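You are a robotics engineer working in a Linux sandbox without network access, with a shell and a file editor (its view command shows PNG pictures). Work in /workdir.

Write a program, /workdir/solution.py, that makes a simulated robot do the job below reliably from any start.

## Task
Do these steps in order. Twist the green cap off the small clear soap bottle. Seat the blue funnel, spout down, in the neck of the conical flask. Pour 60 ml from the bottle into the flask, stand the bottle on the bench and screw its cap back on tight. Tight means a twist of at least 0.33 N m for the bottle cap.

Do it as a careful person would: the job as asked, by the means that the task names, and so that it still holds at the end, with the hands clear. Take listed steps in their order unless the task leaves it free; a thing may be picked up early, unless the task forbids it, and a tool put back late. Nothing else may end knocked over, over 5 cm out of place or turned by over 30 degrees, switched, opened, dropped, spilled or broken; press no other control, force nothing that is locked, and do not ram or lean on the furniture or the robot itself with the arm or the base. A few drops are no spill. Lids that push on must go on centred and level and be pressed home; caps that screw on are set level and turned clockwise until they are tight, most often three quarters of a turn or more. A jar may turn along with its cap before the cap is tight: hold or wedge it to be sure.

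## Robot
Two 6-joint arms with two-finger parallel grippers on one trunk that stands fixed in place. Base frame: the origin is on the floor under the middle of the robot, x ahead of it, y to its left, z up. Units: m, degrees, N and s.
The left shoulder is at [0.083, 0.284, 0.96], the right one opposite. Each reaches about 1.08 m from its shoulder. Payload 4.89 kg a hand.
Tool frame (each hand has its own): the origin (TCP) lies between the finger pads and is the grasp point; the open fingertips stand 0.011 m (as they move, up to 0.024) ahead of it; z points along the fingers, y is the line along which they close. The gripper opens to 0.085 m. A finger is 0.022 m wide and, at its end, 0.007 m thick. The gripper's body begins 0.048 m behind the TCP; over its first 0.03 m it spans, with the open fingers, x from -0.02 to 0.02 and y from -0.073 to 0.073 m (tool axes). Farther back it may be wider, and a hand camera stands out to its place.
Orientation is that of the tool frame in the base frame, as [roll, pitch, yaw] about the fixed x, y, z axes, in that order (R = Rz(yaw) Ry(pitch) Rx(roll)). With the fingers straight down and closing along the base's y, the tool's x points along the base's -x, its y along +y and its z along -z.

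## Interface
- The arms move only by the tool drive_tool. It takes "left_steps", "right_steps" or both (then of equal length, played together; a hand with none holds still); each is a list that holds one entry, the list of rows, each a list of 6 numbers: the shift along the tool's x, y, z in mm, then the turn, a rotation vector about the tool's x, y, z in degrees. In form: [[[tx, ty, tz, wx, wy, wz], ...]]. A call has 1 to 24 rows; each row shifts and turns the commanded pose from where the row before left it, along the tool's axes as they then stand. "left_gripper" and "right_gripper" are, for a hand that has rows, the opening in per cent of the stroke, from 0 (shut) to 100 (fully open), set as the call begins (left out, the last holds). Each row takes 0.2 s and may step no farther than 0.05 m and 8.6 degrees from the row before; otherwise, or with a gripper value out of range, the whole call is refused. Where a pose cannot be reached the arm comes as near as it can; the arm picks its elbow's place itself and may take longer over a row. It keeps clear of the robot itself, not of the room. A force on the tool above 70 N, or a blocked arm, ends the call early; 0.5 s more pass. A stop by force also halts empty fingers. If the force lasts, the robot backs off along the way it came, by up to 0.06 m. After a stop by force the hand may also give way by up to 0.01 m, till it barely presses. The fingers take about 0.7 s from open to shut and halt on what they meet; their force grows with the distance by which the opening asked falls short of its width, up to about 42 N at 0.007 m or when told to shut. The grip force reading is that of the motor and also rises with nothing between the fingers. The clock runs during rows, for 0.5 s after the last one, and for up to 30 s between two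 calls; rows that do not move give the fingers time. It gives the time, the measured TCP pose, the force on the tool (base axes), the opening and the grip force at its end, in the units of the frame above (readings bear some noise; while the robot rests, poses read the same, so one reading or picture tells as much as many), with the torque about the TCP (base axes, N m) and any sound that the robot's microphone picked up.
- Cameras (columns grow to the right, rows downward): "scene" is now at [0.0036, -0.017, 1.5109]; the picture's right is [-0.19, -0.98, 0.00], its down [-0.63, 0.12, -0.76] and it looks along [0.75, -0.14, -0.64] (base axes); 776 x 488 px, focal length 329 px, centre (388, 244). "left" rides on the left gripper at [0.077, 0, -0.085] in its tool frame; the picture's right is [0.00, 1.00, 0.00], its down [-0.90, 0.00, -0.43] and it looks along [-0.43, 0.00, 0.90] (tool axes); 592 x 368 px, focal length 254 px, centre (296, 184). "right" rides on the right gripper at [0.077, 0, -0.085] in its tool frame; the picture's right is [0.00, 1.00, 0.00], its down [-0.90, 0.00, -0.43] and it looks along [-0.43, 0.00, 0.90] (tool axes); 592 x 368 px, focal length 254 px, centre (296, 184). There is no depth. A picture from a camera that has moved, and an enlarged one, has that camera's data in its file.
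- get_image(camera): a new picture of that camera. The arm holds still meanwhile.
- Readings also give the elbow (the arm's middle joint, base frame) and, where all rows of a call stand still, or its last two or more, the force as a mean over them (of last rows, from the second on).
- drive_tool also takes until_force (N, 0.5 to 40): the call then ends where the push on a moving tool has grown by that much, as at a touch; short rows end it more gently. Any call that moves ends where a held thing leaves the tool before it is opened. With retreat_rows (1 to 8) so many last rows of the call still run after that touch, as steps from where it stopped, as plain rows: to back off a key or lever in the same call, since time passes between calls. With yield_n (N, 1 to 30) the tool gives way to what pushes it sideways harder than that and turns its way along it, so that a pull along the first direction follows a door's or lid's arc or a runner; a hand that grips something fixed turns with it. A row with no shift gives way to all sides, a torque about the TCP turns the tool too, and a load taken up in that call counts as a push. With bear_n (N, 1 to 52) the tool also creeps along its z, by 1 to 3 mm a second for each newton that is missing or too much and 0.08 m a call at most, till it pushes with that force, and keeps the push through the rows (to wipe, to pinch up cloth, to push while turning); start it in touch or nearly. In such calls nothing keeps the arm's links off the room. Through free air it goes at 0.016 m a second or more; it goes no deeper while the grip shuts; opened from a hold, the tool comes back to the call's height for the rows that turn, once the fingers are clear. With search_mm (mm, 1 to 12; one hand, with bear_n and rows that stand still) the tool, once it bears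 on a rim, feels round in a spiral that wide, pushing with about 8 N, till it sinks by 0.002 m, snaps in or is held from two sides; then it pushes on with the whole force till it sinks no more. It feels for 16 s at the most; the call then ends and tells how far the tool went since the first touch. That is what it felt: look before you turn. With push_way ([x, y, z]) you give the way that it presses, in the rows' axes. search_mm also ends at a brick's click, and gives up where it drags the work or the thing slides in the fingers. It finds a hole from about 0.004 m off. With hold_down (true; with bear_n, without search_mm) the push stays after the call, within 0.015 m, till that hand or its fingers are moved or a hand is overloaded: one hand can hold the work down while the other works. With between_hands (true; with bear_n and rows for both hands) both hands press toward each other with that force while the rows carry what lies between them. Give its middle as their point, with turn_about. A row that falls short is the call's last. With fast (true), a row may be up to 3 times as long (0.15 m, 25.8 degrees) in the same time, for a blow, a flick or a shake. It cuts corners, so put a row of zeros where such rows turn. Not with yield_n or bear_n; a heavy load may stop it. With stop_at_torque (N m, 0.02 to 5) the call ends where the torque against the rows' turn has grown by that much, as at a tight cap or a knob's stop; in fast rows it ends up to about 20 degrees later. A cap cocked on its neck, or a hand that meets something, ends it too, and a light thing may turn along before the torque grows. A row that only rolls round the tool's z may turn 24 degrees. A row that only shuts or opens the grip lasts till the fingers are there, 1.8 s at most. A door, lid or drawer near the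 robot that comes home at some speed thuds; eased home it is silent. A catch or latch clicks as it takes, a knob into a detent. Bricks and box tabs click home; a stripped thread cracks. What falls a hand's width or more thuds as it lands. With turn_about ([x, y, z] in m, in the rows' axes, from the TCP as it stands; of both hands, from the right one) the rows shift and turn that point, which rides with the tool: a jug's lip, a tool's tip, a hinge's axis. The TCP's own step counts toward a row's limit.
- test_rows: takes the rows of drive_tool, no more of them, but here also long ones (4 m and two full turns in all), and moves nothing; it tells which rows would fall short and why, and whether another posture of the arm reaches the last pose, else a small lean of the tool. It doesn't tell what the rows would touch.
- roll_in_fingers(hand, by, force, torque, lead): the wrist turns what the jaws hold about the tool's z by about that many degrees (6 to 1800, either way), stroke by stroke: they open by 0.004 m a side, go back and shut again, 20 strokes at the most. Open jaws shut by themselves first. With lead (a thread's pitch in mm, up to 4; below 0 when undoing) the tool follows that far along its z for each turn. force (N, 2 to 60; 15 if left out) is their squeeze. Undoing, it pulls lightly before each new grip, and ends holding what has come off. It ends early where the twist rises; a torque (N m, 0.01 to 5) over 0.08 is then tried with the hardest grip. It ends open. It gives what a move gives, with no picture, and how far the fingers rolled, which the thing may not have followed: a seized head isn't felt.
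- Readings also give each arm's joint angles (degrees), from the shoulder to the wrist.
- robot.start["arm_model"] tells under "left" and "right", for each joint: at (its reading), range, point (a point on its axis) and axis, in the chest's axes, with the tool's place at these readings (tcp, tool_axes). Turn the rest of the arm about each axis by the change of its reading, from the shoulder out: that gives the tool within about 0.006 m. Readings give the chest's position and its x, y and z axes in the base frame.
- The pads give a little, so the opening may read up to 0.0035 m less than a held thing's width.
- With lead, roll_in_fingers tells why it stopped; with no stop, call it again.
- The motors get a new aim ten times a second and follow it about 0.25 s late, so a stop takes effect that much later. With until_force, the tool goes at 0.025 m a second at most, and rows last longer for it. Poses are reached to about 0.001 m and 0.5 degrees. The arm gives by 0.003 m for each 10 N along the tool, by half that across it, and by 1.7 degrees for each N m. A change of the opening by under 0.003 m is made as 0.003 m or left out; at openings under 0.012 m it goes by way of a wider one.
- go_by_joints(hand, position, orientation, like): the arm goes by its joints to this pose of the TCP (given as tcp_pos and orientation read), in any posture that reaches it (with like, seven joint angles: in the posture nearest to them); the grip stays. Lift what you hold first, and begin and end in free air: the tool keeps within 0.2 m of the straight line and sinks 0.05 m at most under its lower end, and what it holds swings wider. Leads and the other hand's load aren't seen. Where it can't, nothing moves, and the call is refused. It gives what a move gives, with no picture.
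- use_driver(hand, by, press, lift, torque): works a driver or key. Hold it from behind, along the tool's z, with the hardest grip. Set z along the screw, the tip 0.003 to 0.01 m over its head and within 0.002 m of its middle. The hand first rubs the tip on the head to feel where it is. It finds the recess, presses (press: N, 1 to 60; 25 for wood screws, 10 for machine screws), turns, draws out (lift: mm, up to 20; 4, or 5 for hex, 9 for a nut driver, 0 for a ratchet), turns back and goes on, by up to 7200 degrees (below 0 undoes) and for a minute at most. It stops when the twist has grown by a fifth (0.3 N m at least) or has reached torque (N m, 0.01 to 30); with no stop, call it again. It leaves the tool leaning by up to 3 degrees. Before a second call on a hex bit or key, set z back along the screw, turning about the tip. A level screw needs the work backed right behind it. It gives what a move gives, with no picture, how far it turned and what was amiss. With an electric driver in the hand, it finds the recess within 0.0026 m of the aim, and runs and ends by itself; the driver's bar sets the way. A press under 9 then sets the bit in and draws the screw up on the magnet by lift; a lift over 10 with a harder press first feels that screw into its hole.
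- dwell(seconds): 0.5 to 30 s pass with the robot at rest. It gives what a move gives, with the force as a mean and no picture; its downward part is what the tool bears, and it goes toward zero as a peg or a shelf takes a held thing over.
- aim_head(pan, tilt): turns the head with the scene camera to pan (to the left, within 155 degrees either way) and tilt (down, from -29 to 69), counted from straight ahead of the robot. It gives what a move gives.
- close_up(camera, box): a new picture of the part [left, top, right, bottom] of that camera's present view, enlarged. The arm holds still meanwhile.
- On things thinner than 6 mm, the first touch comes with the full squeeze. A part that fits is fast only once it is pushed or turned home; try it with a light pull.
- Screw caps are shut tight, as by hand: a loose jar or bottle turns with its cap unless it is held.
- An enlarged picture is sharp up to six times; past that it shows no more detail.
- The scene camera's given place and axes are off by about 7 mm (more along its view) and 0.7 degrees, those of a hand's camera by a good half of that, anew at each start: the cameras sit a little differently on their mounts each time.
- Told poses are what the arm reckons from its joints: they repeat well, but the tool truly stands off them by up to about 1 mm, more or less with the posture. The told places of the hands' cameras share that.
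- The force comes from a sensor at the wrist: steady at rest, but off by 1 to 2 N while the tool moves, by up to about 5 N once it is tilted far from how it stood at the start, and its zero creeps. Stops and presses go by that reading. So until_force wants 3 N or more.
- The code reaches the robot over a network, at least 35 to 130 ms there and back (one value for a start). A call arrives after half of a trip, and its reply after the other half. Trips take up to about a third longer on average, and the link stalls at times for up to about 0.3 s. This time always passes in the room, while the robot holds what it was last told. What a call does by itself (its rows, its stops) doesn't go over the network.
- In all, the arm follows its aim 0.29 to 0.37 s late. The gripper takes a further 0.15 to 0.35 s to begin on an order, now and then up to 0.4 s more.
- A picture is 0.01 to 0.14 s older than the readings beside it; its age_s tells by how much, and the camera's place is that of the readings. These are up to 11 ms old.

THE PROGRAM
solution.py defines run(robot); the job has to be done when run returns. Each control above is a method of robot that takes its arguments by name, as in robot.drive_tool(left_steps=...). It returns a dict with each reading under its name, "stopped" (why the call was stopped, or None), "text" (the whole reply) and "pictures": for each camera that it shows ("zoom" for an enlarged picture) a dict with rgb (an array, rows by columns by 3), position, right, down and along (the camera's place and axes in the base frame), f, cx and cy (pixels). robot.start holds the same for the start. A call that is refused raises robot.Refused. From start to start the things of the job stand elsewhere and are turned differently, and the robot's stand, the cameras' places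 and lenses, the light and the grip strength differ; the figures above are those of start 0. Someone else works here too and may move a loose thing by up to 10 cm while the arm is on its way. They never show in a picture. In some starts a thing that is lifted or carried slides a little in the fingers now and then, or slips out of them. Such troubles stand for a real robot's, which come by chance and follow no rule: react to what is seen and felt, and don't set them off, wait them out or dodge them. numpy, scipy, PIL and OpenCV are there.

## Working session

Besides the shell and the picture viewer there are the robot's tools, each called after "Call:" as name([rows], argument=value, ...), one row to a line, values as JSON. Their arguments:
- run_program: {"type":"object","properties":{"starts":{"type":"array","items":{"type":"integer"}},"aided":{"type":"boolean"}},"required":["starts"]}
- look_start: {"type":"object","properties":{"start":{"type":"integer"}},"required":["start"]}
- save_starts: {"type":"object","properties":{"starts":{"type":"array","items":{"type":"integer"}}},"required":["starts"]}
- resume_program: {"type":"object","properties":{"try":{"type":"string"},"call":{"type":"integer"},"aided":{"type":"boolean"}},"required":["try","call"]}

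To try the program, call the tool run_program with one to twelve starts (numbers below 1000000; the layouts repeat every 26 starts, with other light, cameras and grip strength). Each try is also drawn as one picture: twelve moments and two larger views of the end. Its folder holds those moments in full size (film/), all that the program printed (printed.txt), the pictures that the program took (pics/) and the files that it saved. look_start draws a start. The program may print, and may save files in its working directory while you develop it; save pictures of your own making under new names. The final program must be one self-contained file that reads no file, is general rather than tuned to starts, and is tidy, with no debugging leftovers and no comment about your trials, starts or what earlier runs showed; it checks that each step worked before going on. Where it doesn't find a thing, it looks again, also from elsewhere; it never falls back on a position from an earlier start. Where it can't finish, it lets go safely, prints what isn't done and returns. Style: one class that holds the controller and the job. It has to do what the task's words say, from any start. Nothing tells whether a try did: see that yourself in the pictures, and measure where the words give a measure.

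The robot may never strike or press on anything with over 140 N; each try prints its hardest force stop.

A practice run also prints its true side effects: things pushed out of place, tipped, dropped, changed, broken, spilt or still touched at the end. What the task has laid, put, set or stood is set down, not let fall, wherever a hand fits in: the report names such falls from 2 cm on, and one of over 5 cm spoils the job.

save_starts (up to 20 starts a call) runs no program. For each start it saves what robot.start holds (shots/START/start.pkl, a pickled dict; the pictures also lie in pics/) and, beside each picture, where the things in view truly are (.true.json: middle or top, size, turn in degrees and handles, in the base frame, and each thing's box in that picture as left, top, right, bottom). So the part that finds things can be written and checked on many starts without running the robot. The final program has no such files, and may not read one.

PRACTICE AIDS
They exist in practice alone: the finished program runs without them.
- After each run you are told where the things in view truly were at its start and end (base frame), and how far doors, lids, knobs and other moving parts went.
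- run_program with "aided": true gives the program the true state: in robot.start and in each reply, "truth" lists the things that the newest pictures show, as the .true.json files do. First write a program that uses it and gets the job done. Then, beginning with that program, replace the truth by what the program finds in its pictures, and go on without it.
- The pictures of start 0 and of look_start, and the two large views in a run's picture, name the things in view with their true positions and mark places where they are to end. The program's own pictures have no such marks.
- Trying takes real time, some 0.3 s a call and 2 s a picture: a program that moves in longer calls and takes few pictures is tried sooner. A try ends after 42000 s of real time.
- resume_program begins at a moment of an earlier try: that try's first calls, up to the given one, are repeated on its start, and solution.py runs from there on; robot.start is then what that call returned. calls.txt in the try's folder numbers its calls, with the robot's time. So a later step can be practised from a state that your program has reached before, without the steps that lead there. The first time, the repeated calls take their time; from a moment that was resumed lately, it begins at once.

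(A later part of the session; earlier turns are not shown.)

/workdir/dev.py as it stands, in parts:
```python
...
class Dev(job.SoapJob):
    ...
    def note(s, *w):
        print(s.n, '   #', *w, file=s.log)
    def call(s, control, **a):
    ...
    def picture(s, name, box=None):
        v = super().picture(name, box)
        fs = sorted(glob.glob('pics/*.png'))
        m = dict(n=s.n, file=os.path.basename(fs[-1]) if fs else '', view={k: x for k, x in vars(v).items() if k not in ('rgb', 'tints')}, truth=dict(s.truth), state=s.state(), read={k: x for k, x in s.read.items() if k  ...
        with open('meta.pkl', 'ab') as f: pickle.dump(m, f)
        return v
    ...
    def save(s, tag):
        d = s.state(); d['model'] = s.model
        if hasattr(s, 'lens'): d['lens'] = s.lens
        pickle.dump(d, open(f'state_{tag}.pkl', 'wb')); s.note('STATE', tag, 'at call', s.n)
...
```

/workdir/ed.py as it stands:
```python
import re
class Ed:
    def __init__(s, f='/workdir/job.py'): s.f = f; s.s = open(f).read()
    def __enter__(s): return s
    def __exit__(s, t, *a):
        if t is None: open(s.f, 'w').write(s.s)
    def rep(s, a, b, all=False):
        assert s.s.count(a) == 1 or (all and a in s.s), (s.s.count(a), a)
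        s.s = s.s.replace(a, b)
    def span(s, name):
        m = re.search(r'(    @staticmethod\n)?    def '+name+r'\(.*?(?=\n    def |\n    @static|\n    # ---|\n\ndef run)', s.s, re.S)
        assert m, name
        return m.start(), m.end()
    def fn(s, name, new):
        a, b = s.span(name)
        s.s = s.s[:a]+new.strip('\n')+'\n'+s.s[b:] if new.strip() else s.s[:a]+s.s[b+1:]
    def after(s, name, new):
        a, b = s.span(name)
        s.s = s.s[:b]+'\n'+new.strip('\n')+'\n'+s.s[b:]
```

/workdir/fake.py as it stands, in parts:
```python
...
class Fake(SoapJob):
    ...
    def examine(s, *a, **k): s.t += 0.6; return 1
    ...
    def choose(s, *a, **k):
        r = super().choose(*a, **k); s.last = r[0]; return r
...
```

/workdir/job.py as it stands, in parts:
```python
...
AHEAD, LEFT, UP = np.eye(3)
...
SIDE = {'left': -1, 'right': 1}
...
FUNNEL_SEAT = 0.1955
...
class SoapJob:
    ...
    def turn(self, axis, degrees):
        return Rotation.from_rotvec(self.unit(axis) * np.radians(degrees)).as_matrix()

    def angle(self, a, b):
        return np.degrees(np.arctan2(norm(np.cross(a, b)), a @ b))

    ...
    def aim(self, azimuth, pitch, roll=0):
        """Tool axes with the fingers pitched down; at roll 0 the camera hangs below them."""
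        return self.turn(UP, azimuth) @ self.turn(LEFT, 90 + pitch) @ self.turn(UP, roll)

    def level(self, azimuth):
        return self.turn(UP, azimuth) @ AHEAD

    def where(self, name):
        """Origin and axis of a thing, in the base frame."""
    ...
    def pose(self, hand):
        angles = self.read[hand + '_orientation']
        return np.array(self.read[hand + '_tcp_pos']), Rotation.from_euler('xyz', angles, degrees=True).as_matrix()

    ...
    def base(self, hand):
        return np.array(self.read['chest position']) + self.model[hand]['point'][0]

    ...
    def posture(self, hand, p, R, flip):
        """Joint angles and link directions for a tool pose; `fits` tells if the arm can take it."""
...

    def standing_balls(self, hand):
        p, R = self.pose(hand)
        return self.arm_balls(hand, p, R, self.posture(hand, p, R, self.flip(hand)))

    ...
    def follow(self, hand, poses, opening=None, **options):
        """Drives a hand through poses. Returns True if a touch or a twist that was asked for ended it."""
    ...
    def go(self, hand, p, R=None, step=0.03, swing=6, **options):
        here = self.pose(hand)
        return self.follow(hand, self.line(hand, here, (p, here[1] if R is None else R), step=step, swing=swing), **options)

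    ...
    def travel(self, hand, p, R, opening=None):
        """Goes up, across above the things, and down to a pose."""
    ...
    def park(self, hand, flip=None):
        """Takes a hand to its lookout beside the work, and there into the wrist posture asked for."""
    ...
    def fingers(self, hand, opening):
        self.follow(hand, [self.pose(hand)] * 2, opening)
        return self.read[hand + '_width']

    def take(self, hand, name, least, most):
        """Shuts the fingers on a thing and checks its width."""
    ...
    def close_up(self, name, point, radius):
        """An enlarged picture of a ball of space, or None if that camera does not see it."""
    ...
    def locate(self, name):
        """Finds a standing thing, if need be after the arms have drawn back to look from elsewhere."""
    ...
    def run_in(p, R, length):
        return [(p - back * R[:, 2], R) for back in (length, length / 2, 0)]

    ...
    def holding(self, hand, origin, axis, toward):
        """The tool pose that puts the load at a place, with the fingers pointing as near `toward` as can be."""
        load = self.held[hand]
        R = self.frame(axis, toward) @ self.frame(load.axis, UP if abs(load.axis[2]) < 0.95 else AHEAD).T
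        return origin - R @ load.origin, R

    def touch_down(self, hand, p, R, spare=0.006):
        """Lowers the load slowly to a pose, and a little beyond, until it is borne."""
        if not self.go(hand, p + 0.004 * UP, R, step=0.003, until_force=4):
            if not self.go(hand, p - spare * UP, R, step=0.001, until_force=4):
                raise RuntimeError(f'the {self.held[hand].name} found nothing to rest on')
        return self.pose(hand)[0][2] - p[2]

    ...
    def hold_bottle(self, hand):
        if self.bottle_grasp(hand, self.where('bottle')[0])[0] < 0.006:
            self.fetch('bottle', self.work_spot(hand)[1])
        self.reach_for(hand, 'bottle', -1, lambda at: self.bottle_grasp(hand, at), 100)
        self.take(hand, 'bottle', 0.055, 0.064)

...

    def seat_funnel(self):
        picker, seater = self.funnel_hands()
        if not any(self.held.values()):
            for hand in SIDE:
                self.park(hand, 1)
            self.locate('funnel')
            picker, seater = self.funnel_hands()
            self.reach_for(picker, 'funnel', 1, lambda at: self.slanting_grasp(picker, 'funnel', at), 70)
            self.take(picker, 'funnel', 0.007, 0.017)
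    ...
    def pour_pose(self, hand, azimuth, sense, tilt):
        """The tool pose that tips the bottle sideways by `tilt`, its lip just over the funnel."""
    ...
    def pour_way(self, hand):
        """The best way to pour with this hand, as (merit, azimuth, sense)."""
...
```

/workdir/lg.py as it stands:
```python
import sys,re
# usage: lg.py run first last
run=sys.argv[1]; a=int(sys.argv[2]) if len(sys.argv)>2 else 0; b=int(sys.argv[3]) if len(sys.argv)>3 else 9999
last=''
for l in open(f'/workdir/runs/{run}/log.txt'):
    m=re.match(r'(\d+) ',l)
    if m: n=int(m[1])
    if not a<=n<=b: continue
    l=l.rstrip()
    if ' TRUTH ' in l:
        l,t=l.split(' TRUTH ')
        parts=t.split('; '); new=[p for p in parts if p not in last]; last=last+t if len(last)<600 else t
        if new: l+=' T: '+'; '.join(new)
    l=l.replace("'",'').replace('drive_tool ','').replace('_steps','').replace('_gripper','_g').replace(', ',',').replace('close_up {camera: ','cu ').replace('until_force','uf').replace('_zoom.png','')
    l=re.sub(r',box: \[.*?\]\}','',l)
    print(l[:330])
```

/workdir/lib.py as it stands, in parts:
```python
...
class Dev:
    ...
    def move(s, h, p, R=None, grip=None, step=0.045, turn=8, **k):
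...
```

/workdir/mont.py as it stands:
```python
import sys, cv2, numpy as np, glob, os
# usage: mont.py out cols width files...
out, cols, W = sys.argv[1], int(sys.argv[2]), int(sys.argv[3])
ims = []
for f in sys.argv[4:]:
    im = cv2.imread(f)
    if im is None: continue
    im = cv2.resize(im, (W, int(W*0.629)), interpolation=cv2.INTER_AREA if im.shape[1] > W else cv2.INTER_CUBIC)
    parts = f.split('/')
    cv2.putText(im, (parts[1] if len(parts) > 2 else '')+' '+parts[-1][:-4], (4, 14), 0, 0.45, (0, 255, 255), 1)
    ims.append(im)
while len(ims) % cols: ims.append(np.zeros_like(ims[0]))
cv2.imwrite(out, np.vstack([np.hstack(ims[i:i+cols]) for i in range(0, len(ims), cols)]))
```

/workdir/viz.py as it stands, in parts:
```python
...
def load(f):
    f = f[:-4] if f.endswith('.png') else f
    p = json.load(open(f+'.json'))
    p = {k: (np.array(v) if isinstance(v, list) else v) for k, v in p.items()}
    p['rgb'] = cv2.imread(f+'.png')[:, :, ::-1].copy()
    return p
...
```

```bash
cd /workdir; python3 - <<'E'
from ed import Ed
with Ed() as e:
    e.rep("self.take(picker, 'funnel', 0.007, 0.017)", "self.take(picker, 'funnel', 0.008, 0.022)")
    e.fn('trim', '''
    def trim(self, hand, p, R):
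        """Takes out what is left of the error after a move."""
        for _ in range(2):
            at, turned = self.pose(hand)
            if norm(at - p) < 0.0007 and Rotation.from_matrix(turned.T @ R).magnitude() < 0.009:
                break
            self.follow(hand, [(p, R)] * 2)
''')
E
cat > solution.py <<'E'
import sys; sys.path.insert(0, '/workdir')
from dev import *
def run(robot):
    d = Dev(robot, '/workdir/runs/009_start13/state_uncap.pkl')
    try:
        for step in ('seat_funnel',):
            getattr(d, step)(); d.save(step)
    except Exception as e:
        print('FAILED', step, repr(e)); d.note(traceback.format_exc()); d.save('failed')
E
```

```text
(no output)
```

Call:
resume_program(try="009_start13", call=51, aided=true)

```text
start 13: the program ran to its end; ended at 145 s after 29 calls; force stops 0; side effects: funnel is still touched; picture: runs/010_start13/film.png
truly, at the start (base frame, m): soap bottle middle [0.698, 0.033, 0.869], turned 173.0 degrees; funnel middle [0.723, -0.173, 0.862], turned 97.0 degrees; conical flask middle [0.99, 0.011, 0.867], turned -180.0 degrees; bottle cap middle [0.698, 0.033, 0.932], turned 173.0 degrees
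truly, at the end (base frame, m): soap bottle middle [0.698, 0.032, 0.869], turned 173.0 degrees; funnel middle [0.757, -0.047, 1.086], turned 12.0 degrees; conical flask middle [0.99, 0.011, 0.867], turned -180.0 degrees; bottle cap middle [0.865, -0.239, 0.809], turned -39.0 degrees
truly, parts that move: heat press tester power switch turns from -7 (shut) to 7 (open) degrees: -7 at the start, -7 to -7 on the way, -7 at the end
FAILED seat_funnel RuntimeError('no room at the flask')
```

```bash
cd /workdir; python3 lg.py 010_start13 10 | cut -c1-220 | grep -v "^ "; python3 mont.py tmp/m.png 4 400 $(ls runs/010_start13/pics/*.png | tail -12)
```

```text
52 go_by_joints {hand: left} t=105.8 p=[0.5501,0.3606,1.1998] F=[0.5,0.3,-0.5] T=[-0.04,0.01,-0.07] w=0.0851/0.1 q=[102.2,104.6,71.6,-45.7]
53 cu right -> 066 T: bottle [0.698,0.032,0.869] y173.0 t0; funnel [0.723,-0.173,0.862] y97.0 t0; flask [0.99,0.011,0.867] y-180.0 t0
53    # confirm right funnel [ 0.7235 -0.1817  0.8   ] 0.93
54 {right: 10,right_g: 70} t=109.3 p=[0.6738,-0.1995,0.9828] F=[-2.7,-1.3,0.1] T=[0.11,-0.26,0.07] w=0.0592/0.1 q=[120.0,179.8,78.4,-11.6]
55 cu right -> 069 T: cap [0.865,-0.239,0.809] y-39.0 t0
55    # confirm right funnel [ 0.7236 -0.1827  0.8   ] 0.76
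56 {right: 1} t=110.4 p=[0.6735,-0.2015,0.9566] F=[-2.2,-1.1,0.5] T=[0.1,-0.15,0.09] w=0.0592/0.2 q=[121.2,184.2,79.2,-11.5]
57 cu right -> 071
57    # confirm right funnel [ 0.7237 -0.1827  0.8   ] 0.83
58 {right: 15,uf: 4} t=114.3 p=[0.7199,-0.183,0.9066] F=[-2.6,-1.6,0.5] T=[0.13,-0.2,0.14] w=0.0592/0.0 q=[114.4,188.9,79.7,-10.4]
59 cu right -> 073
59    # confirm right funnel [ 0.7238 -0.183   0.8   ] 0.75
60 {right: 2} t=115.5 p=[0.7209,-0.184,0.9066] F=[-2.8,-1.1,0.3] T=[0.09,-0.22,0.08] w=0.0592/0.2 q=[114.4,188.8,79.6,-10.5]
61 {right: 2,right_g: 0} t=117.6 p=[0.7209,-0.184,0.9066] F=[-3.1,-1.3,0.1] T=[0.1,-0.27,0.09] w=0.0172/43.5 q=[114.4,188.9,79.6,-10.5]
62 {right: 24} t=123.2 p=[0.7381,-0.1066,1.0812] F=[-3.6,-1.7,-0.6] T=[0.06,-0.2,-0.15] w=0.0167/43.9 q=[105.1,191.5,45.6,90.2]
63 cu left -> 079 T: funnel [0.747,-0.06,1.087] y0.0 t89
64 cu right -> 080
65 cu scene -> 081
65    # examine funnel [-0.0041  0.0027  0.0028] 2.67 [0.32 0.75 0.55]
66 {left: 22,left_g: 100} t=128.7 p=[0.6197,0.1115,1.0766] F=[0.9,1.3,-0.9] T=[-0.05,-0.04,-0.23] w=0.0851/0.0 q=[116.7,243.2,27.0,3.3]
67 cu left -> 083
68 cu right -> 084
69 cu scene -> 085
69    # examine funnel [ 0.0026 -0.0001 -0.0014] 1.82 [0.89 0.77 0.8 ]
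70 get_image {camera: left} -> 086_left.png
70    # tab [0.7193 0.0083 0.6946] 2.321166
71 {left: 2,left_g: 40} t=131.0 p=[0.642,0.0667,1.0789] F=[0.8,1.0,-1.2] T=[-0.09,-0.06,-0.21] w=0.0343/0.0 q=[111.8,238.7,34.6,1.6]
72 {left: 15,uf: 4} t=134.8 p=[0.6809,0.0078,1.0793] F=[0.9,1.2,-1.4] T=[-0.11,-0.08,-0.23] w=0.0343/0.0 q=[101.4,232.9,41.1,1.4]
73 {left: 2,left_g: 0} t=136.5 p=[0.68,0.0074,1.0794] F=[0.3,1.7,-1.7] T=[0.04,-0.27,-0.41] w=0.0064/42.4 q=[101.6,232.8,41.4,0.8]
74 {right: 2,right_g: 60} t=138.2 p=[0.7381,-0.1065,1.0813] F=[-3.7,-1.5,-0.1] T=[0.05,-0.17,-0.17] w=0.0517/0.1 q=[105.2,191.8,46.1,90.6]
75 {right: 3} t=139.6 p=[0.7075,-0.182,1.0994] F=[-3.7,-0.3,0.4] T=[-0.06,-0.12,-0.26] w=0.0517/0.1 q=[113.0,186.7,38.8,83.8]
76 cu left -> 094 T: funnel [0.756,-0.047,1.086] y11.0 t89
77 cu right -> 095
78 cu scene -> 096
78    # examine funnel [-0.0022 -0.001  -0.001 ] 10.45 [0.81 0.67 0.88]
79 {right: 21} t=144.9 p=[0.5503,-0.3606,1.2003] F=[-1.4,-0.8,-0.3] T=[0.11,-0.16,0.02] w=0.0517/0.0 q=[101.9,104.2,71.3,-45.7]
80 cu right -> 098 T: funnel [0.757,-0.047,1.086] y12.0 t89
80    # confirm right flask [0.9898 0.0139 0.8   ] 0.87
80    # Traceback (most recent call last):
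RuntimeError: no room at the flask

80    # STATE failed at call 80
```

View /workdir/tmp/m.png

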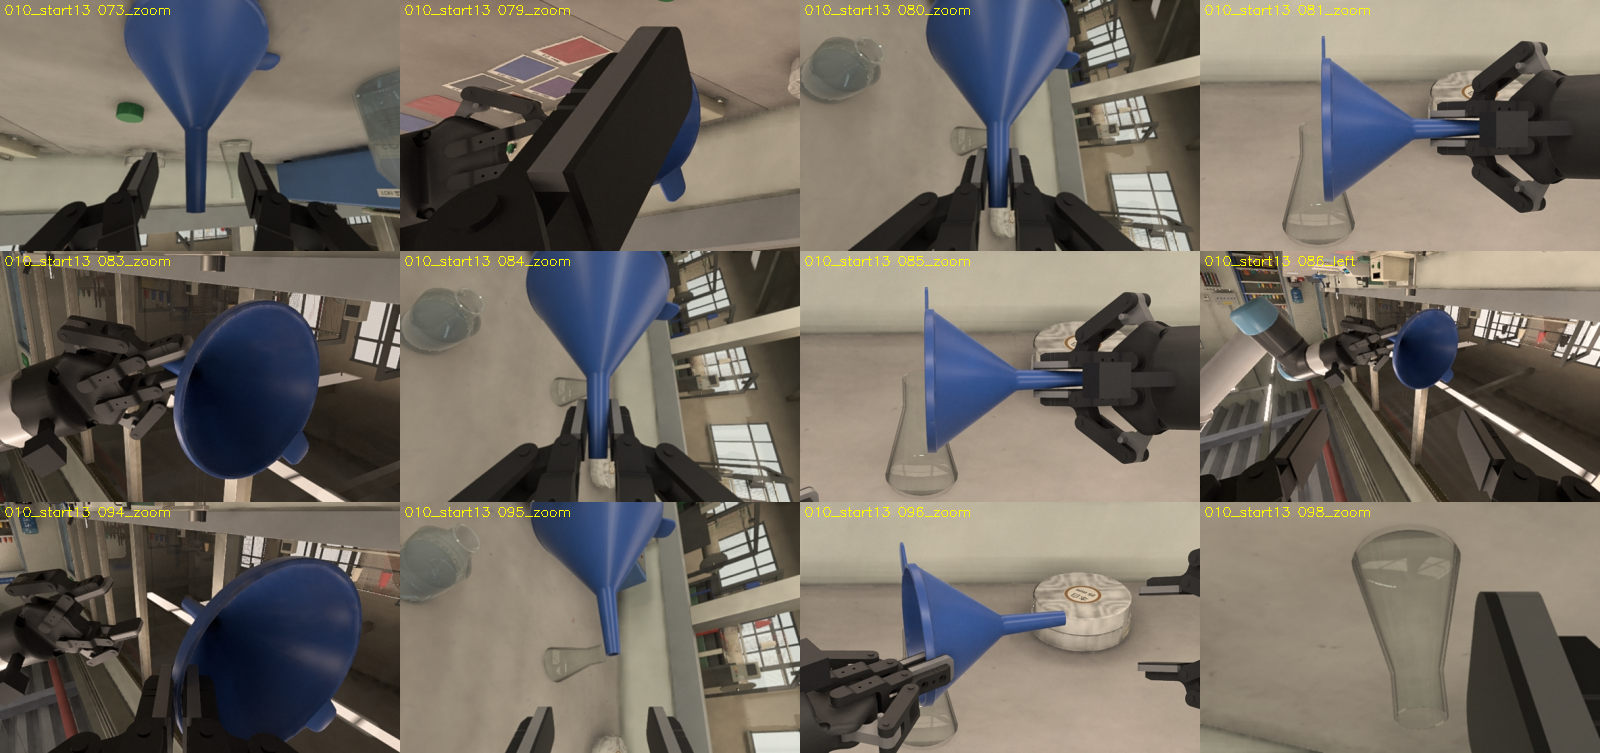

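```bash
cd /workdir; cat > tmp/t.py <<'E'
import sys; sys.path.insert(0,'/workdir')
from fake import *
f=Fake(13)
d=pickle.load(open('runs/010_start13/state_failed.pkl','rb')); L=d['held']['left']; print(L, f.angle(L.axis,UP))
for flip in (1,-1):
 for pitch in (68,61,55,45,35,20,5):
  out=[]
  for z in (0.9,1.0,1.04,1.08):
    best=0
    for sw in (-20,-10,0,10,20,30):
      for r in np.arange(1.2,0.7,-0.005):
        p=f.base('left')*[1,1,0]+r*f.level(-20)+z*UP
        if f.posture('left',p,f.aim(-20+sw,pitch,90),flip).fits:
            if r>best: best,bs=r,sw
            break
    out.append((z,round(best,3),bs))
  print(flip,pitch,out)
E
python3 tmp/t.py | sed 's/np.float64//g'
```

```text
namespace(name='funnel', origin=array([0.001, 0.051, 0.027]), axis=array([-0.003, -0.383,  0.924]), width=0.0064) 22.539667729010556
1 68 [(0.9, (0.995), -10), (1.0, (0.975), -10), (1.04, (0.96), -10), (1.08, (0.945), -10)]
1 61 [(0.9, (1.02), -10), (1.0, (1.0), -10), (1.04, (0.99), -10), (1.08, (0.975), -10)]
1 55 [(0.9, (1.04), -10), (1.0, (1.025), 0), (1.04, (1.015), 0), (1.08, (1.0), -10)]
1 45 [(0.9, (1.065), 0), (1.0, (1.055), 0), (1.04, (1.045), -10), (1.08, (1.035), -10)]
1 35 [(0.9, (1.08), 0), (1.0, (1.075), 0), (1.04, (1.065), -10), (1.08, (1.06), -10)]
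1 20 [(0.9, (1.08), -10), (1.0, (1.085), 0), (1.04, (1.08), -10), (1.08, (1.08), 0)]
1 5 [(0.9, (1.06), 0), (1.0, (1.07), -10), (1.04, (1.075), 0), (1.08, (1.07), -10)]
-1 68 [(0.9, (0.75), 0), (1.0, 0, 0), (1.04, (0.745), -20), (1.08, (0.73), -10)]
-1 61 [(0.9, (0.815), 0), (1.0, (0.745), 0), (1.04, (0.705), 10), (1.08, 0, 10)]
-1 55 [(0.9, (0.855), 0), (1.0, (0.805), 0), (1.04, (0.775), 0), (1.08, (0.735), 10)]
-1 45 [(0.9, (0.905), 0), (1.0, (0.875), 0), (1.04, (0.855), 0), (1.08, (0.835), 0)]
-1 35 [(0.9, (0.95), 0), (1.0, (0.925), 0), (1.04, (0.91), 0), (1.08, (0.89), 0)]
-1 20 [(0.9, (1.01), 0), (1.0, (0.99), 0), (1.04, (0.975), 0), (1.08, (0.96), 0)]
-1 5 [(0.9, (1.055), 0), (1.0, (1.04), 0), (1.04, (1.03), 0), (1.08, (1.02), 0)]
```

```bash
cd /workdir; python3 - <<'E'
from ed import Ed
with Ed() as e:
    e.rep("PINCH = 33", "PINCH = 29")
    e.rep("return self.run_in(origin + 0.056 * outward - 0.006 * R[:, 2], R, 0.07)", "return self.run_in(origin + 0.0555 * outward + 0.005 * R[:, 2], R, 0.075)")
    e.fn('seat_pose', '''
    def seat_pose(self, hand, azimuth, lift=0.0, lean=0):
        """The tool pose that has the funnel `lift` short of its seat, its axis leaning through the flask's mouth."""
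        axis = self.turn(self.level(azimuth - 90), lean * min(lift / 0.08, 1)) @ -UP
        mouth = self.where('flask')[0] + 0.135 * UP
        return self.holding(hand, mouth - (FUNNEL_SEAT - 0.135 + lift) * axis, axis, self.level(azimuth))

    def seat_way(self, hand):
        """The best way to bring the funnel into the flask, as (merit, azimuth, lean)."""
        bearing = self.bearing(hand, self.where('flask')[0])
        best = (-1, None, None)
        for lean in (0, 14):
            for swing in sorted(range(-80, 81, 10), key=abs):
                poses = [self.seat_pose(hand, bearing + swing, lift, lean) for lift in (0.085, 0.04, 0)]
                poses.append(self.run_in(*poses[-1], 0.05)[0])
                merit = self.choose(hand, 1, [(0.0001 * abs(swing) + 0.0002 * lean, poses)], ('flask', 'arm'), 0.03)[0]
                if merit > best[0]:
                    best = (merit, bearing + swing, lean)
        return best
''')
    a = e.s.index("        for _ in range(4):\n            flask = self.locate('flask')")
    b = e.s.index("        early = self.touch_down(seater")
    e.s = e.s[:a]+'''        for _ in range(4):
            flask = self.locate('flask')
            _, azimuth, lean = self.seat_way(seater)
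            if azimuth is None:
                raise RuntimeError('no room at the flask')
            self.travel(seater, *self.seat_pose(seater, azimuth, 0.085, lean))
            if norm(self.locate('flask') - flask) < 0.012:
                break
        self.examine('funnel', [seater, picker, 'scene'], 0.003, 3)
        self.go(seater, *self.seat_pose(seater, azimuth, 0.078, lean))
        if self.follow(seater, [self.seat_pose(seater, azimuth, lift, lean) for lift in np.linspace(0.074, 0.01, 17)], until_force=3):
            raise RuntimeError('the spout met the flask')
        p, R = self.seat_pose(seater, azimuth)
'''+e.s[b:]
    e.rep("if room > 0.004 and room - cost - 0.0005 * stretch > best[0]:\n                    best = (room - cost - 0.0005 * stretch, poses)", "if room > 0.004 and room - cost - 0.0005 * stretch > best[0]:\n                    best = (room - cost - 0.0005 * stretch, poses)")
E
timeout 550 python3 fake.py uncap,seat_funnel "range(26)" 2>&1 | grep -i "fail\|bad"
```

```text
bad 0
```

Call:
resume_program(try="009_start13", call=51, aided=true)

```text
start 13: the program ran to its end; ended at 169 s after 44 calls; force stops 0; side effects: none; picture: runs/011_start13/film.png
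truly, at the start (base frame, m): soap bottle middle [0.698, 0.033, 0.869], turned 173.0 degrees; funnel middle [0.723, -0.173, 0.862], turned 97.0 degrees; conical flask middle [0.99, 0.011, 0.867], turned -180.0 degrees; bottle cap middle [0.698, 0.033, 0.932], turned 173.0 degrees
truly, at the end (base frame, m): soap bottle middle [0.698, 0.032, 0.869], turned 173.0 degrees; funnel middle [0.992, 0.001, 0.937], turned -77.0 degrees; conical flask middle [0.99, 0.011, 0.867], turned -180.0 degrees; heat press tester power switch middle [0.895, 0.51, 0.97], turned to -7.0 degrees (shut -7.0, open 7.0)
truly, parts that move: heat press tester power switch turns from -7 (shut) to 7 (open) degrees: -7 at the start, -7 to -7 on the way, -7 at the end
```

```bash
cd /workdir; python3 lg.py 011_start13 72 | cut -c1-220 | grep -v "^ "; python3 mont.py tmp/m.png 4 400 $(ls runs/011_start13/pics/*.png | tail -8)
```

```text
72 {left: 2,left_g: 0} t=135.3 p=[0.6883,-0.0031,1.0789] F=[2.0,1.6,-0.1] T=[-0.13,-0.31,-0.19] w=0.0059/42.4 q=[97.6,230.9,37.4,0.8]
73 {right: 2,right_g: 60} t=137.0 p=[0.7371,-0.1061,1.0811] F=[-3.9,-0.6,0.1] T=[-0.01,-0.16,-0.26] w=0.0508/0.0 q=[105.3,192.0,46.3,90.6]
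74 {right: 3} t=138.4 p=[0.707,-0.1816,1.0992] F=[-3.4,-0.7,-0.5] T=[0.06,-0.18,-0.19] w=0.0508/0.2 q=[113.1,187.0,38.9,83.9]
75 cu left -> 093 T: bottle [0.698,0.032,0.869] y173.0 t0; funnel [0.747,-0.062,1.085] y0.0 t88; flask [0.99,0.011,0.867] y-180.0 t0; cap [0.865,-0.239,0.809] y-39.0 t0
76 cu right -> 094
77 cu scene -> 095
77    # examine funnel [ 0.0004  0.0003 -0.0012] 1.67 [0.85 0.73 0.81]
78 {right: 21} t=143.8 p=[0.5501,-0.3608,1.2007] F=[-1.1,-0.8,0.0] T=[0.1,-0.12,0.04] w=0.0508/0.1 q=[102.0,104.2,71.2,-45.6]
79 cu right -> 097
79    # confirm right flask [0.9902 0.0139 0.8   ] 0.89
80 {left: 24} t=149.6 p=[0.9303,0.0335,1.0961] F=[-0.3,0.7,-0.3] T=[-0.09,-0.04,-0.09] w=0.0059/42.2 q=[33.3,117.2,83.3,-96.1]
81 {left: 2} t=150.7 p=[0.9417,0.0358,1.0757] F=[0.2,0.2,-0.4] T=[0.0,0.02,-0.05] w=0.0059/41.9 q=[28.6,114.5,85.7,-100.6]
82 cu left -> 101 T: funnel [0.993,0.001,1.02] y-73.0 t178
82    # confirm left flask [0.9899 0.0109 0.8   ] 0.96
83 cu left -> 102
84 cu right -> 103
85 cu scene -> 104
85    # examine funnel [-0.001  -0.0014  0.0008] 1.87 [0.79 0.82 0.31]
86 {left: 1} t=152.2 p=[0.9443,0.036,1.0679] F=[0.5,0.5,-0.5] T=[-0.04,0.03,-0.08] w=0.0059/41.6 q=[27.2,113.5,85.4,-104.3]
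87 {left: 17,uf: 3} t=156.4 p=[0.9447,0.0366,0.9993] F=[-0.4,0.3,-0.3] T=[-0.01,-0.05,-0.04] w=0.0059/42.4 q=[38.3,124.6,85.5,-104.4]
88 {left: 2,uf: 4} t=157.5 p=[0.9437,0.0367,0.994] F=[0.3,1.0,-0.5] T=[-0.04,0.02,-0.07] w=0.0059/41.9 q=[39.3,125.5,85.5,-104.3]
89 {left: 17,uf: 4} t=159.2 p=[0.9441,0.0363,0.9935] F=[0.0,0.9,-0.2] T=[-0.07,-0.03,-0.07] w=0.0059/41.4 q=[39.5,125.9,85.5,-104.3] >> ["stopped in row 5 (left hand): the force on the tool changed by as much as was aske
89    # seat early 0.0035508761241889175
90 {left: 2,left_g: 30} t=160.7 p=[0.9441,0.0365,0.9936] F=[-0.1,0.6,-0.7] T=[-0.08,-0.09,-0.07] w=0.026/0.1 q=[38.9,125.1,85.2,-104.7]
91 {left: 11,uf: 6} t=163.7 p=[0.9213,0.046,1.0365] F=[0.5,0.7,-0.7] T=[-0.08,-0.01,-0.1] w=0.026/0.1 q=[43.7,124.0,85.1,-104.9]
92 {left: 19} t=168.2 p=[0.5493,0.3592,1.1995] F=[0.2,0.5,-0.7] T=[-0.07,-0.04,-0.07] w=0.026/0.1 q=[102.5,105.0,71.5,-45.5]
93 cu left -> 114 T: funnel [0.992,0.001,0.937] y-77.0 t179
94 cu right -> 115
95 cu scene -> 116
95    # examine funnel [-0.0031 -0.0002  0.0051] 1.11 [0.69 0.75 0.49]
95    # STATE seat_funnel at call 95
```

View /workdir/tmp/m.png

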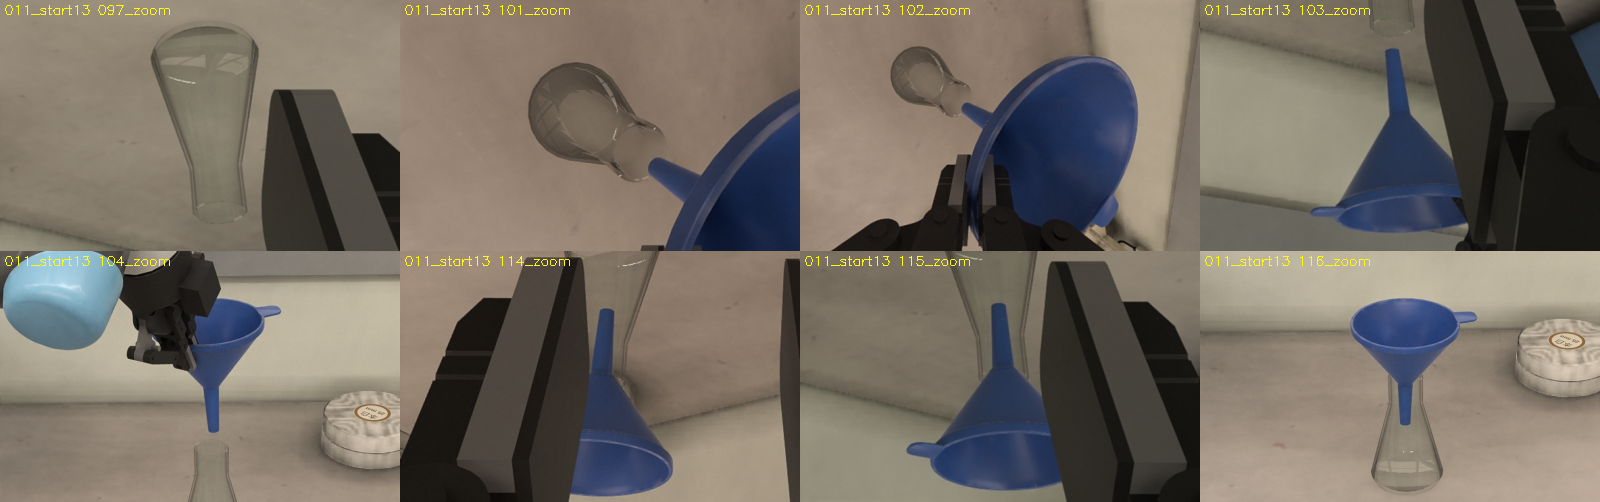

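```bash
cd /workdir; python3 - <<'E'
from ed import Ed
with Ed() as e:
    e.rep("FUNNEL_SEAT = 0.1955", "FUNNEL_SEAT = 0.1995")
    e.rep("self.aim(30 * side, 65) if flip > 0", "self.aim(30 * side, 42) if flip > 0")
    e.rep('''            self.travel(hand, p, R)
        if flip and''', '''            self.travel(hand, p, R)
        if not self.held[hand] and self.read[hand + '_width'] < 0.08:
            self.fingers(hand, 100)
        if flip and''')
E
cat > solution.py <<'E'
import sys; sys.path.insert(0, '/workdir')
from dev import *
def run(robot):
    d = Dev(robot, '/workdir/runs/011_start13/state_seat_funnel.pkl')
    try:
        for h in SIDE: d.park(h)
        d.picture('scene')
        d.locate('bottle')
        d.hold_bottle('left')
        def level(tag):
            o, a = d.where('bottle')
            d.note('LEVEL', tag)
            d.picture('left'); d.close_up('left', o+0.05*a, 0.045)
            d.close_up('right', d.where('flask')[0]+0.015*UP, 0.05)
        level('standing')
        m, az, se = d.pour_way('left'); d.note(m, az, se)
        d.travel('left', *d.pour_pose('left', az, se, 0))
        level('start'); d.save('ready')
        for top in (70, 74, 78, 82):
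            d.follow('left', [d.pour_pose('left', az, se, t) for t in np.linspace(0, top-8, 14)[1:]]+[d.pour_pose('left', az, se, t) for t in np.linspace(top-8, top, 9)[1:]])
            d.note('TILT', top); d.picture('left'); d.call('dwell', seconds=3); d.picture('left'); d.close_up('scene', d.where('funnel')[0], 0.15)
            d.follow('left', [d.pour_pose('left', az, se, t) for t in np.linspace(top, 0, 18)[1:]])
            d.call('dwell', seconds=1)
            level(top)
    except Exception as e:
        print('FAILED', repr(e)); d.note(traceback.format_exc()); d.save('failed')
E
```

```text
(no output)
```

Call:
resume_program(try="011_start13", call=95, aided=true)

```text
start 13: the program ran to its end; ended at 256 s after 62 calls; force stops 0; side effects: soap bottle is still touched; picture: runs/012_start13/film.png
truly, at the start (base frame, m): soap bottle middle [0.698, 0.033, 0.869], turned 173.0 degrees; funnel middle [0.723, -0.173, 0.862], turned 97.0 degrees; conical flask middle [0.99, 0.011, 0.867], turned -180.0 degrees; bottle cap middle [0.698, 0.033, 0.932], turned 173.0 degrees
truly, at the end (base frame, m): soap bottle middle [0.933, -0.115, 1.017], turned -178.0 degrees; funnel middle [0.989, 0.001, 0.937], turned -95.0 degrees; conical flask middle [0.99, 0.011, 0.867], turned -180.0 degrees; bottle cap middle [0.865, -0.239, 0.809], turned -39.0 degrees; webbing roll middle [1.22, -0.199, 0.837], turned 51.0 degrees; webbing roll middle [1.223, -0.199, 0.812], turned -24.0 degrees
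truly, parts that move: heat press tester power switch turns from -7 (shut) to 7 (open) degrees: -7 at the start, -7 to -7 on the way, -7 at the end
```

```bash
cd /workdir; python3 lg.py 012_start13 96 | cut -c1-200 | grep -v "^ "
```

```text
96 {left: 6} t=168.4 p=[0.55,0.3606,1.1999] F=[0.1,1.1,-0.8] T=[-0.11,-0.08,-0.15] w=0.026/0.1 q=[119.0,125.6,50.7,-47.6]
97 {left: 2,left_g: 100} t=170.6 p=[0.5501,0.3606,1.1998] F=[0.2,0.9,-1.0] T=[-0.11,-0.08,-0.15] w=0.0847/0.1 q=[118.9,125.5,50.7,-47.6]
98 {right: 6} t=172.5 p=[0.5497,-0.3595,1.2] F=[-2.9,-1.0,0.1] T=[0.07,-0.25,-0.02] w=0.0508/0.0 q=[119.1,125.7,50.5,-47.8]
99 {right: 2,right_g: 100} t=174.2 p=[0.5498,-0.3595,1.2] F=[-2.6,-1.3,0.3] T=[0.08,-0.2,0.03] w=0.0847/0.0 q=[119.1,125.7,50.5,-47.8]
100 get_image {camera: scene} -> 122_scene.png T: bottle [0.698,0.032,0.869] y173.0 t0; funnel [0.989,0.001,0.937] y-95.0 t177; flask [0.99,0.011,0.867] y-180.0 t0
101 cu left -> 123
101    # confirm left bottle [0.6974 0.0325 0.8   ] 0.52
102 go_by_joints {hand: left} t=178.4 p=[0.5498,0.3606,1.2002] F=[0.4,1.4,-0.4] T=[0.0,-0.07,-0.25] w=0.0847/0.0 q=[107.8,-22.4,-38.5,-19.9]
103 {left: 12,left_g: 100} t=181.5 p=[0.6375,0.0681,1.0031] F=[0.6,1.6,-0.9] T=[-0.02,-0.1,-0.28] w=0.0847/0.1 q=[112.8,33.8,-72.7,-1.2]
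104 cu left -> 126 T: cap [0.865,-0.239,0.809] y-39.0 t0
104    # confirm left bottle [0.6977 0.0329 0.8   ] 0.54
105 {left: 5} t=183.4 p=[0.6392,0.069,0.8665] F=[0.5,1.6,-0.8] T=[-0.01,-0.09,-0.27] w=0.0847/0.0 q=[117.5,53.7,-71.7,-1.9]
106 cu left -> 128
106    # confirm left bottle [0.6987 0.0314 0.8   ] 0.59
107 {left: 15,uf: 4} t=187.2 p=[0.698,0.0316,0.8598] F=[0.3,1.2,-1.1] T=[-0.03,-0.12,-0.22] w=0.0847/0.1 q=[105.2,47.9,-74.4,-1.6]
108 cu left -> 131
108    # confirm left bottle [0.6974 0.0332 0.8   ] 0.63
109 {left: 2} t=188.5 p=[0.6977,0.0327,0.8598] F=[0.3,1.5,-0.8] T=[0.0,-0.1,-0.24] w=0.0847/0.1 q=[105.4,48.4,-75.0,-1.1]
110 {left: 2,left_g: 0} t=191.1 p=[0.6978,0.0328,0.8599] F=[0.1,1.4,-0.8] T=[-0.01,-0.13,-0.23] w=0.0607/43.5 q=[105.3,48.2,-75.0,-1.0]
110    # LEVEL standing
111 get_image {camera: left} -> 134_left.png
112 cu left -> 135
113 cu right -> 136
113    # 0.02914326003003377 -23.883535124162858 1
114 {left: 17} t=195.7 p=[0.9327,-0.1146,1.0076] F=[0.4,1.6,-2.5] T=[0.03,-0.06,-0.29] w=0.0607/43.6 q=[22.9,-5.4,-90.0,0.5]
114    # LEVEL start
115 get_image {camera: left} -> 138_left.png T: bottle [0.933,-0.115,1.017] y180.0 t1
116 cu left -> 139 T: bottle [0.933,-0.114,1.017] y180.0 t0
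117 cu right -> 140
117    # STATE ready at call 117
118 {left: 21} t=201.0 p=[0.9482,-0.0785,1.0409] F=[0.5,1.5,-2.9] T=[0.02,-0.12,-0.27] w=0.0607/42.6 q=[29.4,0.0,-81.2,69.7]
118    # TILT 70
119 get_image {camera: left} -> 143_left.png T: bottle [0.952,-0.071,1.044] y166.0 t70
120 dwell {seconds: 3}
121 get_image {camera: left} -> 145_left.png
122 cu scene -> 146
123 {left: 17} t=209.2 p=[0.933,-0.1144,1.008] F=[0.8,1.6,-2.5] T=[0.03,-0.06,-0.3] w=0.0607/42.1 q=[22.9,-5.5,-90.1,0.6]
124 dwell {seconds: 1}
124    # LEVEL 70
125 get_image {camera: left} -> 149_left.png T: bottle [0.933,-0.114,1.017] y-178.0 t0
126 cu left -> 150
127 cu right -> 151
128 {left: 21} t=216.1 p=[0.9471,-0.0791,1.0403] F=[0.9,1.3,-3.0] T=[0.02,-0.13,-0.28] w=0.0607/42.7 q=[30.3,0.9,-81.1,73.9]
128    # TILT 74
129 get_image {camera: left} -> 154_left.png T: bottle [0.951,-0.071,1.043] y164.0 t74
130 dwell {seconds: 3}
131 get_image {camera: left} -> 156_left.png
132 cu scene -> 157
133 {left: 17} t=224.2 p=[0.9331,-0.1144,1.0092] F=[0.6,1.3,-2.7] T=[0.02,-0.09,-0.25] w=0.0607/43.2 q=[22.3,-6.1,-90.1,0.6]
134 dwell {seconds: 1}
134    # LEVEL 74
135 get_image {camera: left} -> 160_left.png T: bottle [0.933,-0.114,1.018] y-178.0 t1
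136 cu left -> 161
137 cu right -> 162
138 {left: 21} t=231.1 p=[0.9473,-0.0799,1.04] F=[0.8,1.6,-2.9] T=[0.02,-0.11,-0.31] w=0.0607/42.7 q=[30.6,1.7,-81.1,78.0]
138    # TILT 78
139 get_image {camera: left} -> 165_left.png T: bottle [0.951,-0.072,1.042] y162.0 t78
140 dwell {seconds: 3}
141 get_image {camera: left} -> 167_left.png
142 cu scene -> 168
143 {left: 17} t=239.3 p=[0.9323,-0.115,1.0087] F=[0.9,1.2,-2.4] T=[0.04,-0.04,-0.25] w=0.0607/42.1 q=[23.9,-4.5,-89.5,0.5]
144 dwell {seconds: 1}
144    # LEVEL 78
145 get_image {camera: left} -> 171_left.png T: bottle [0.933,-0.115,1.017] y-179.0 t0
146 cu left -> 172
147 cu right -> 173
148 {left: 21} t=246.2 p=[0.9484,-0.0796,1.0425] F=[0.9,1.3,-2.7] T=[0.03,-0.1,-0.27] w=0.0607/42.3 q=[29.9,1.0,-80.8,82.1]
148    # TILT 82
149 get_image {camera: left} -> 176_left.png T: bottle [0.952,-0.072,1.044] y160.0 t82
150 dwell {seconds: 3}
151 get_image {camera: left} -> 178_left.png T: bottle [0.952,-0.072,1.043] y160.0 t82
152 cu scene -> 179
153 {left: 17} t=254.4 p=[0.9328,-0.1146,1.0074] F=[0.4,1.1,-2.1] T=[0.05,-0.03,-0.22] w=0.0607/42.3 q=[22.9,-5.4,-90.4,0.0]
154 dwell {seconds: 1}
154    # LEVEL 82
155 get_image {camera: left} -> 182_left.png T: bottle [0.933,-0.115,1.017] y-178.0 t0
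156 cu left -> 183
157 cu right -> 184
```

```bash
cd /workdir; P=runs/012_start13/pics; python3 mont.py tmp/m.png 4 420 $P/122* $P/138* $P/139* $P/140* $P/143* $P/154* $P/165* $P/176* $P/178* $P/179* $P/183* $P/184*
```

```text
(no output)
```

View /workdir/tmp/m.png

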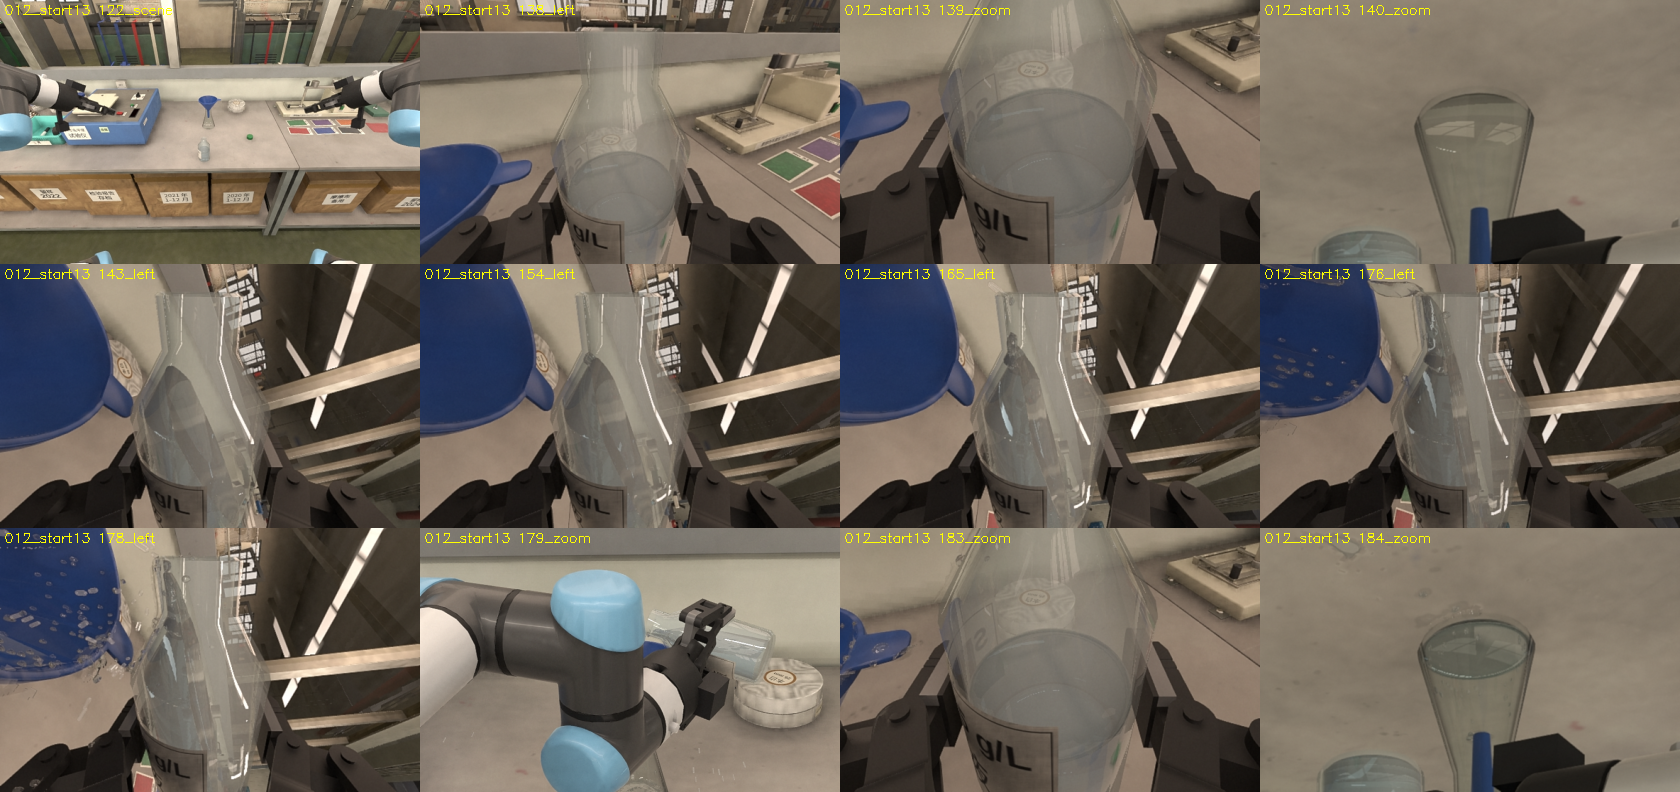

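```bash
cd /workdir; P=runs/012_start13/pics; python3 mont.py tmp/m.png 2 800 $P/176* $P/178* $P/179* $P/184*
```

```text
(no output)
```

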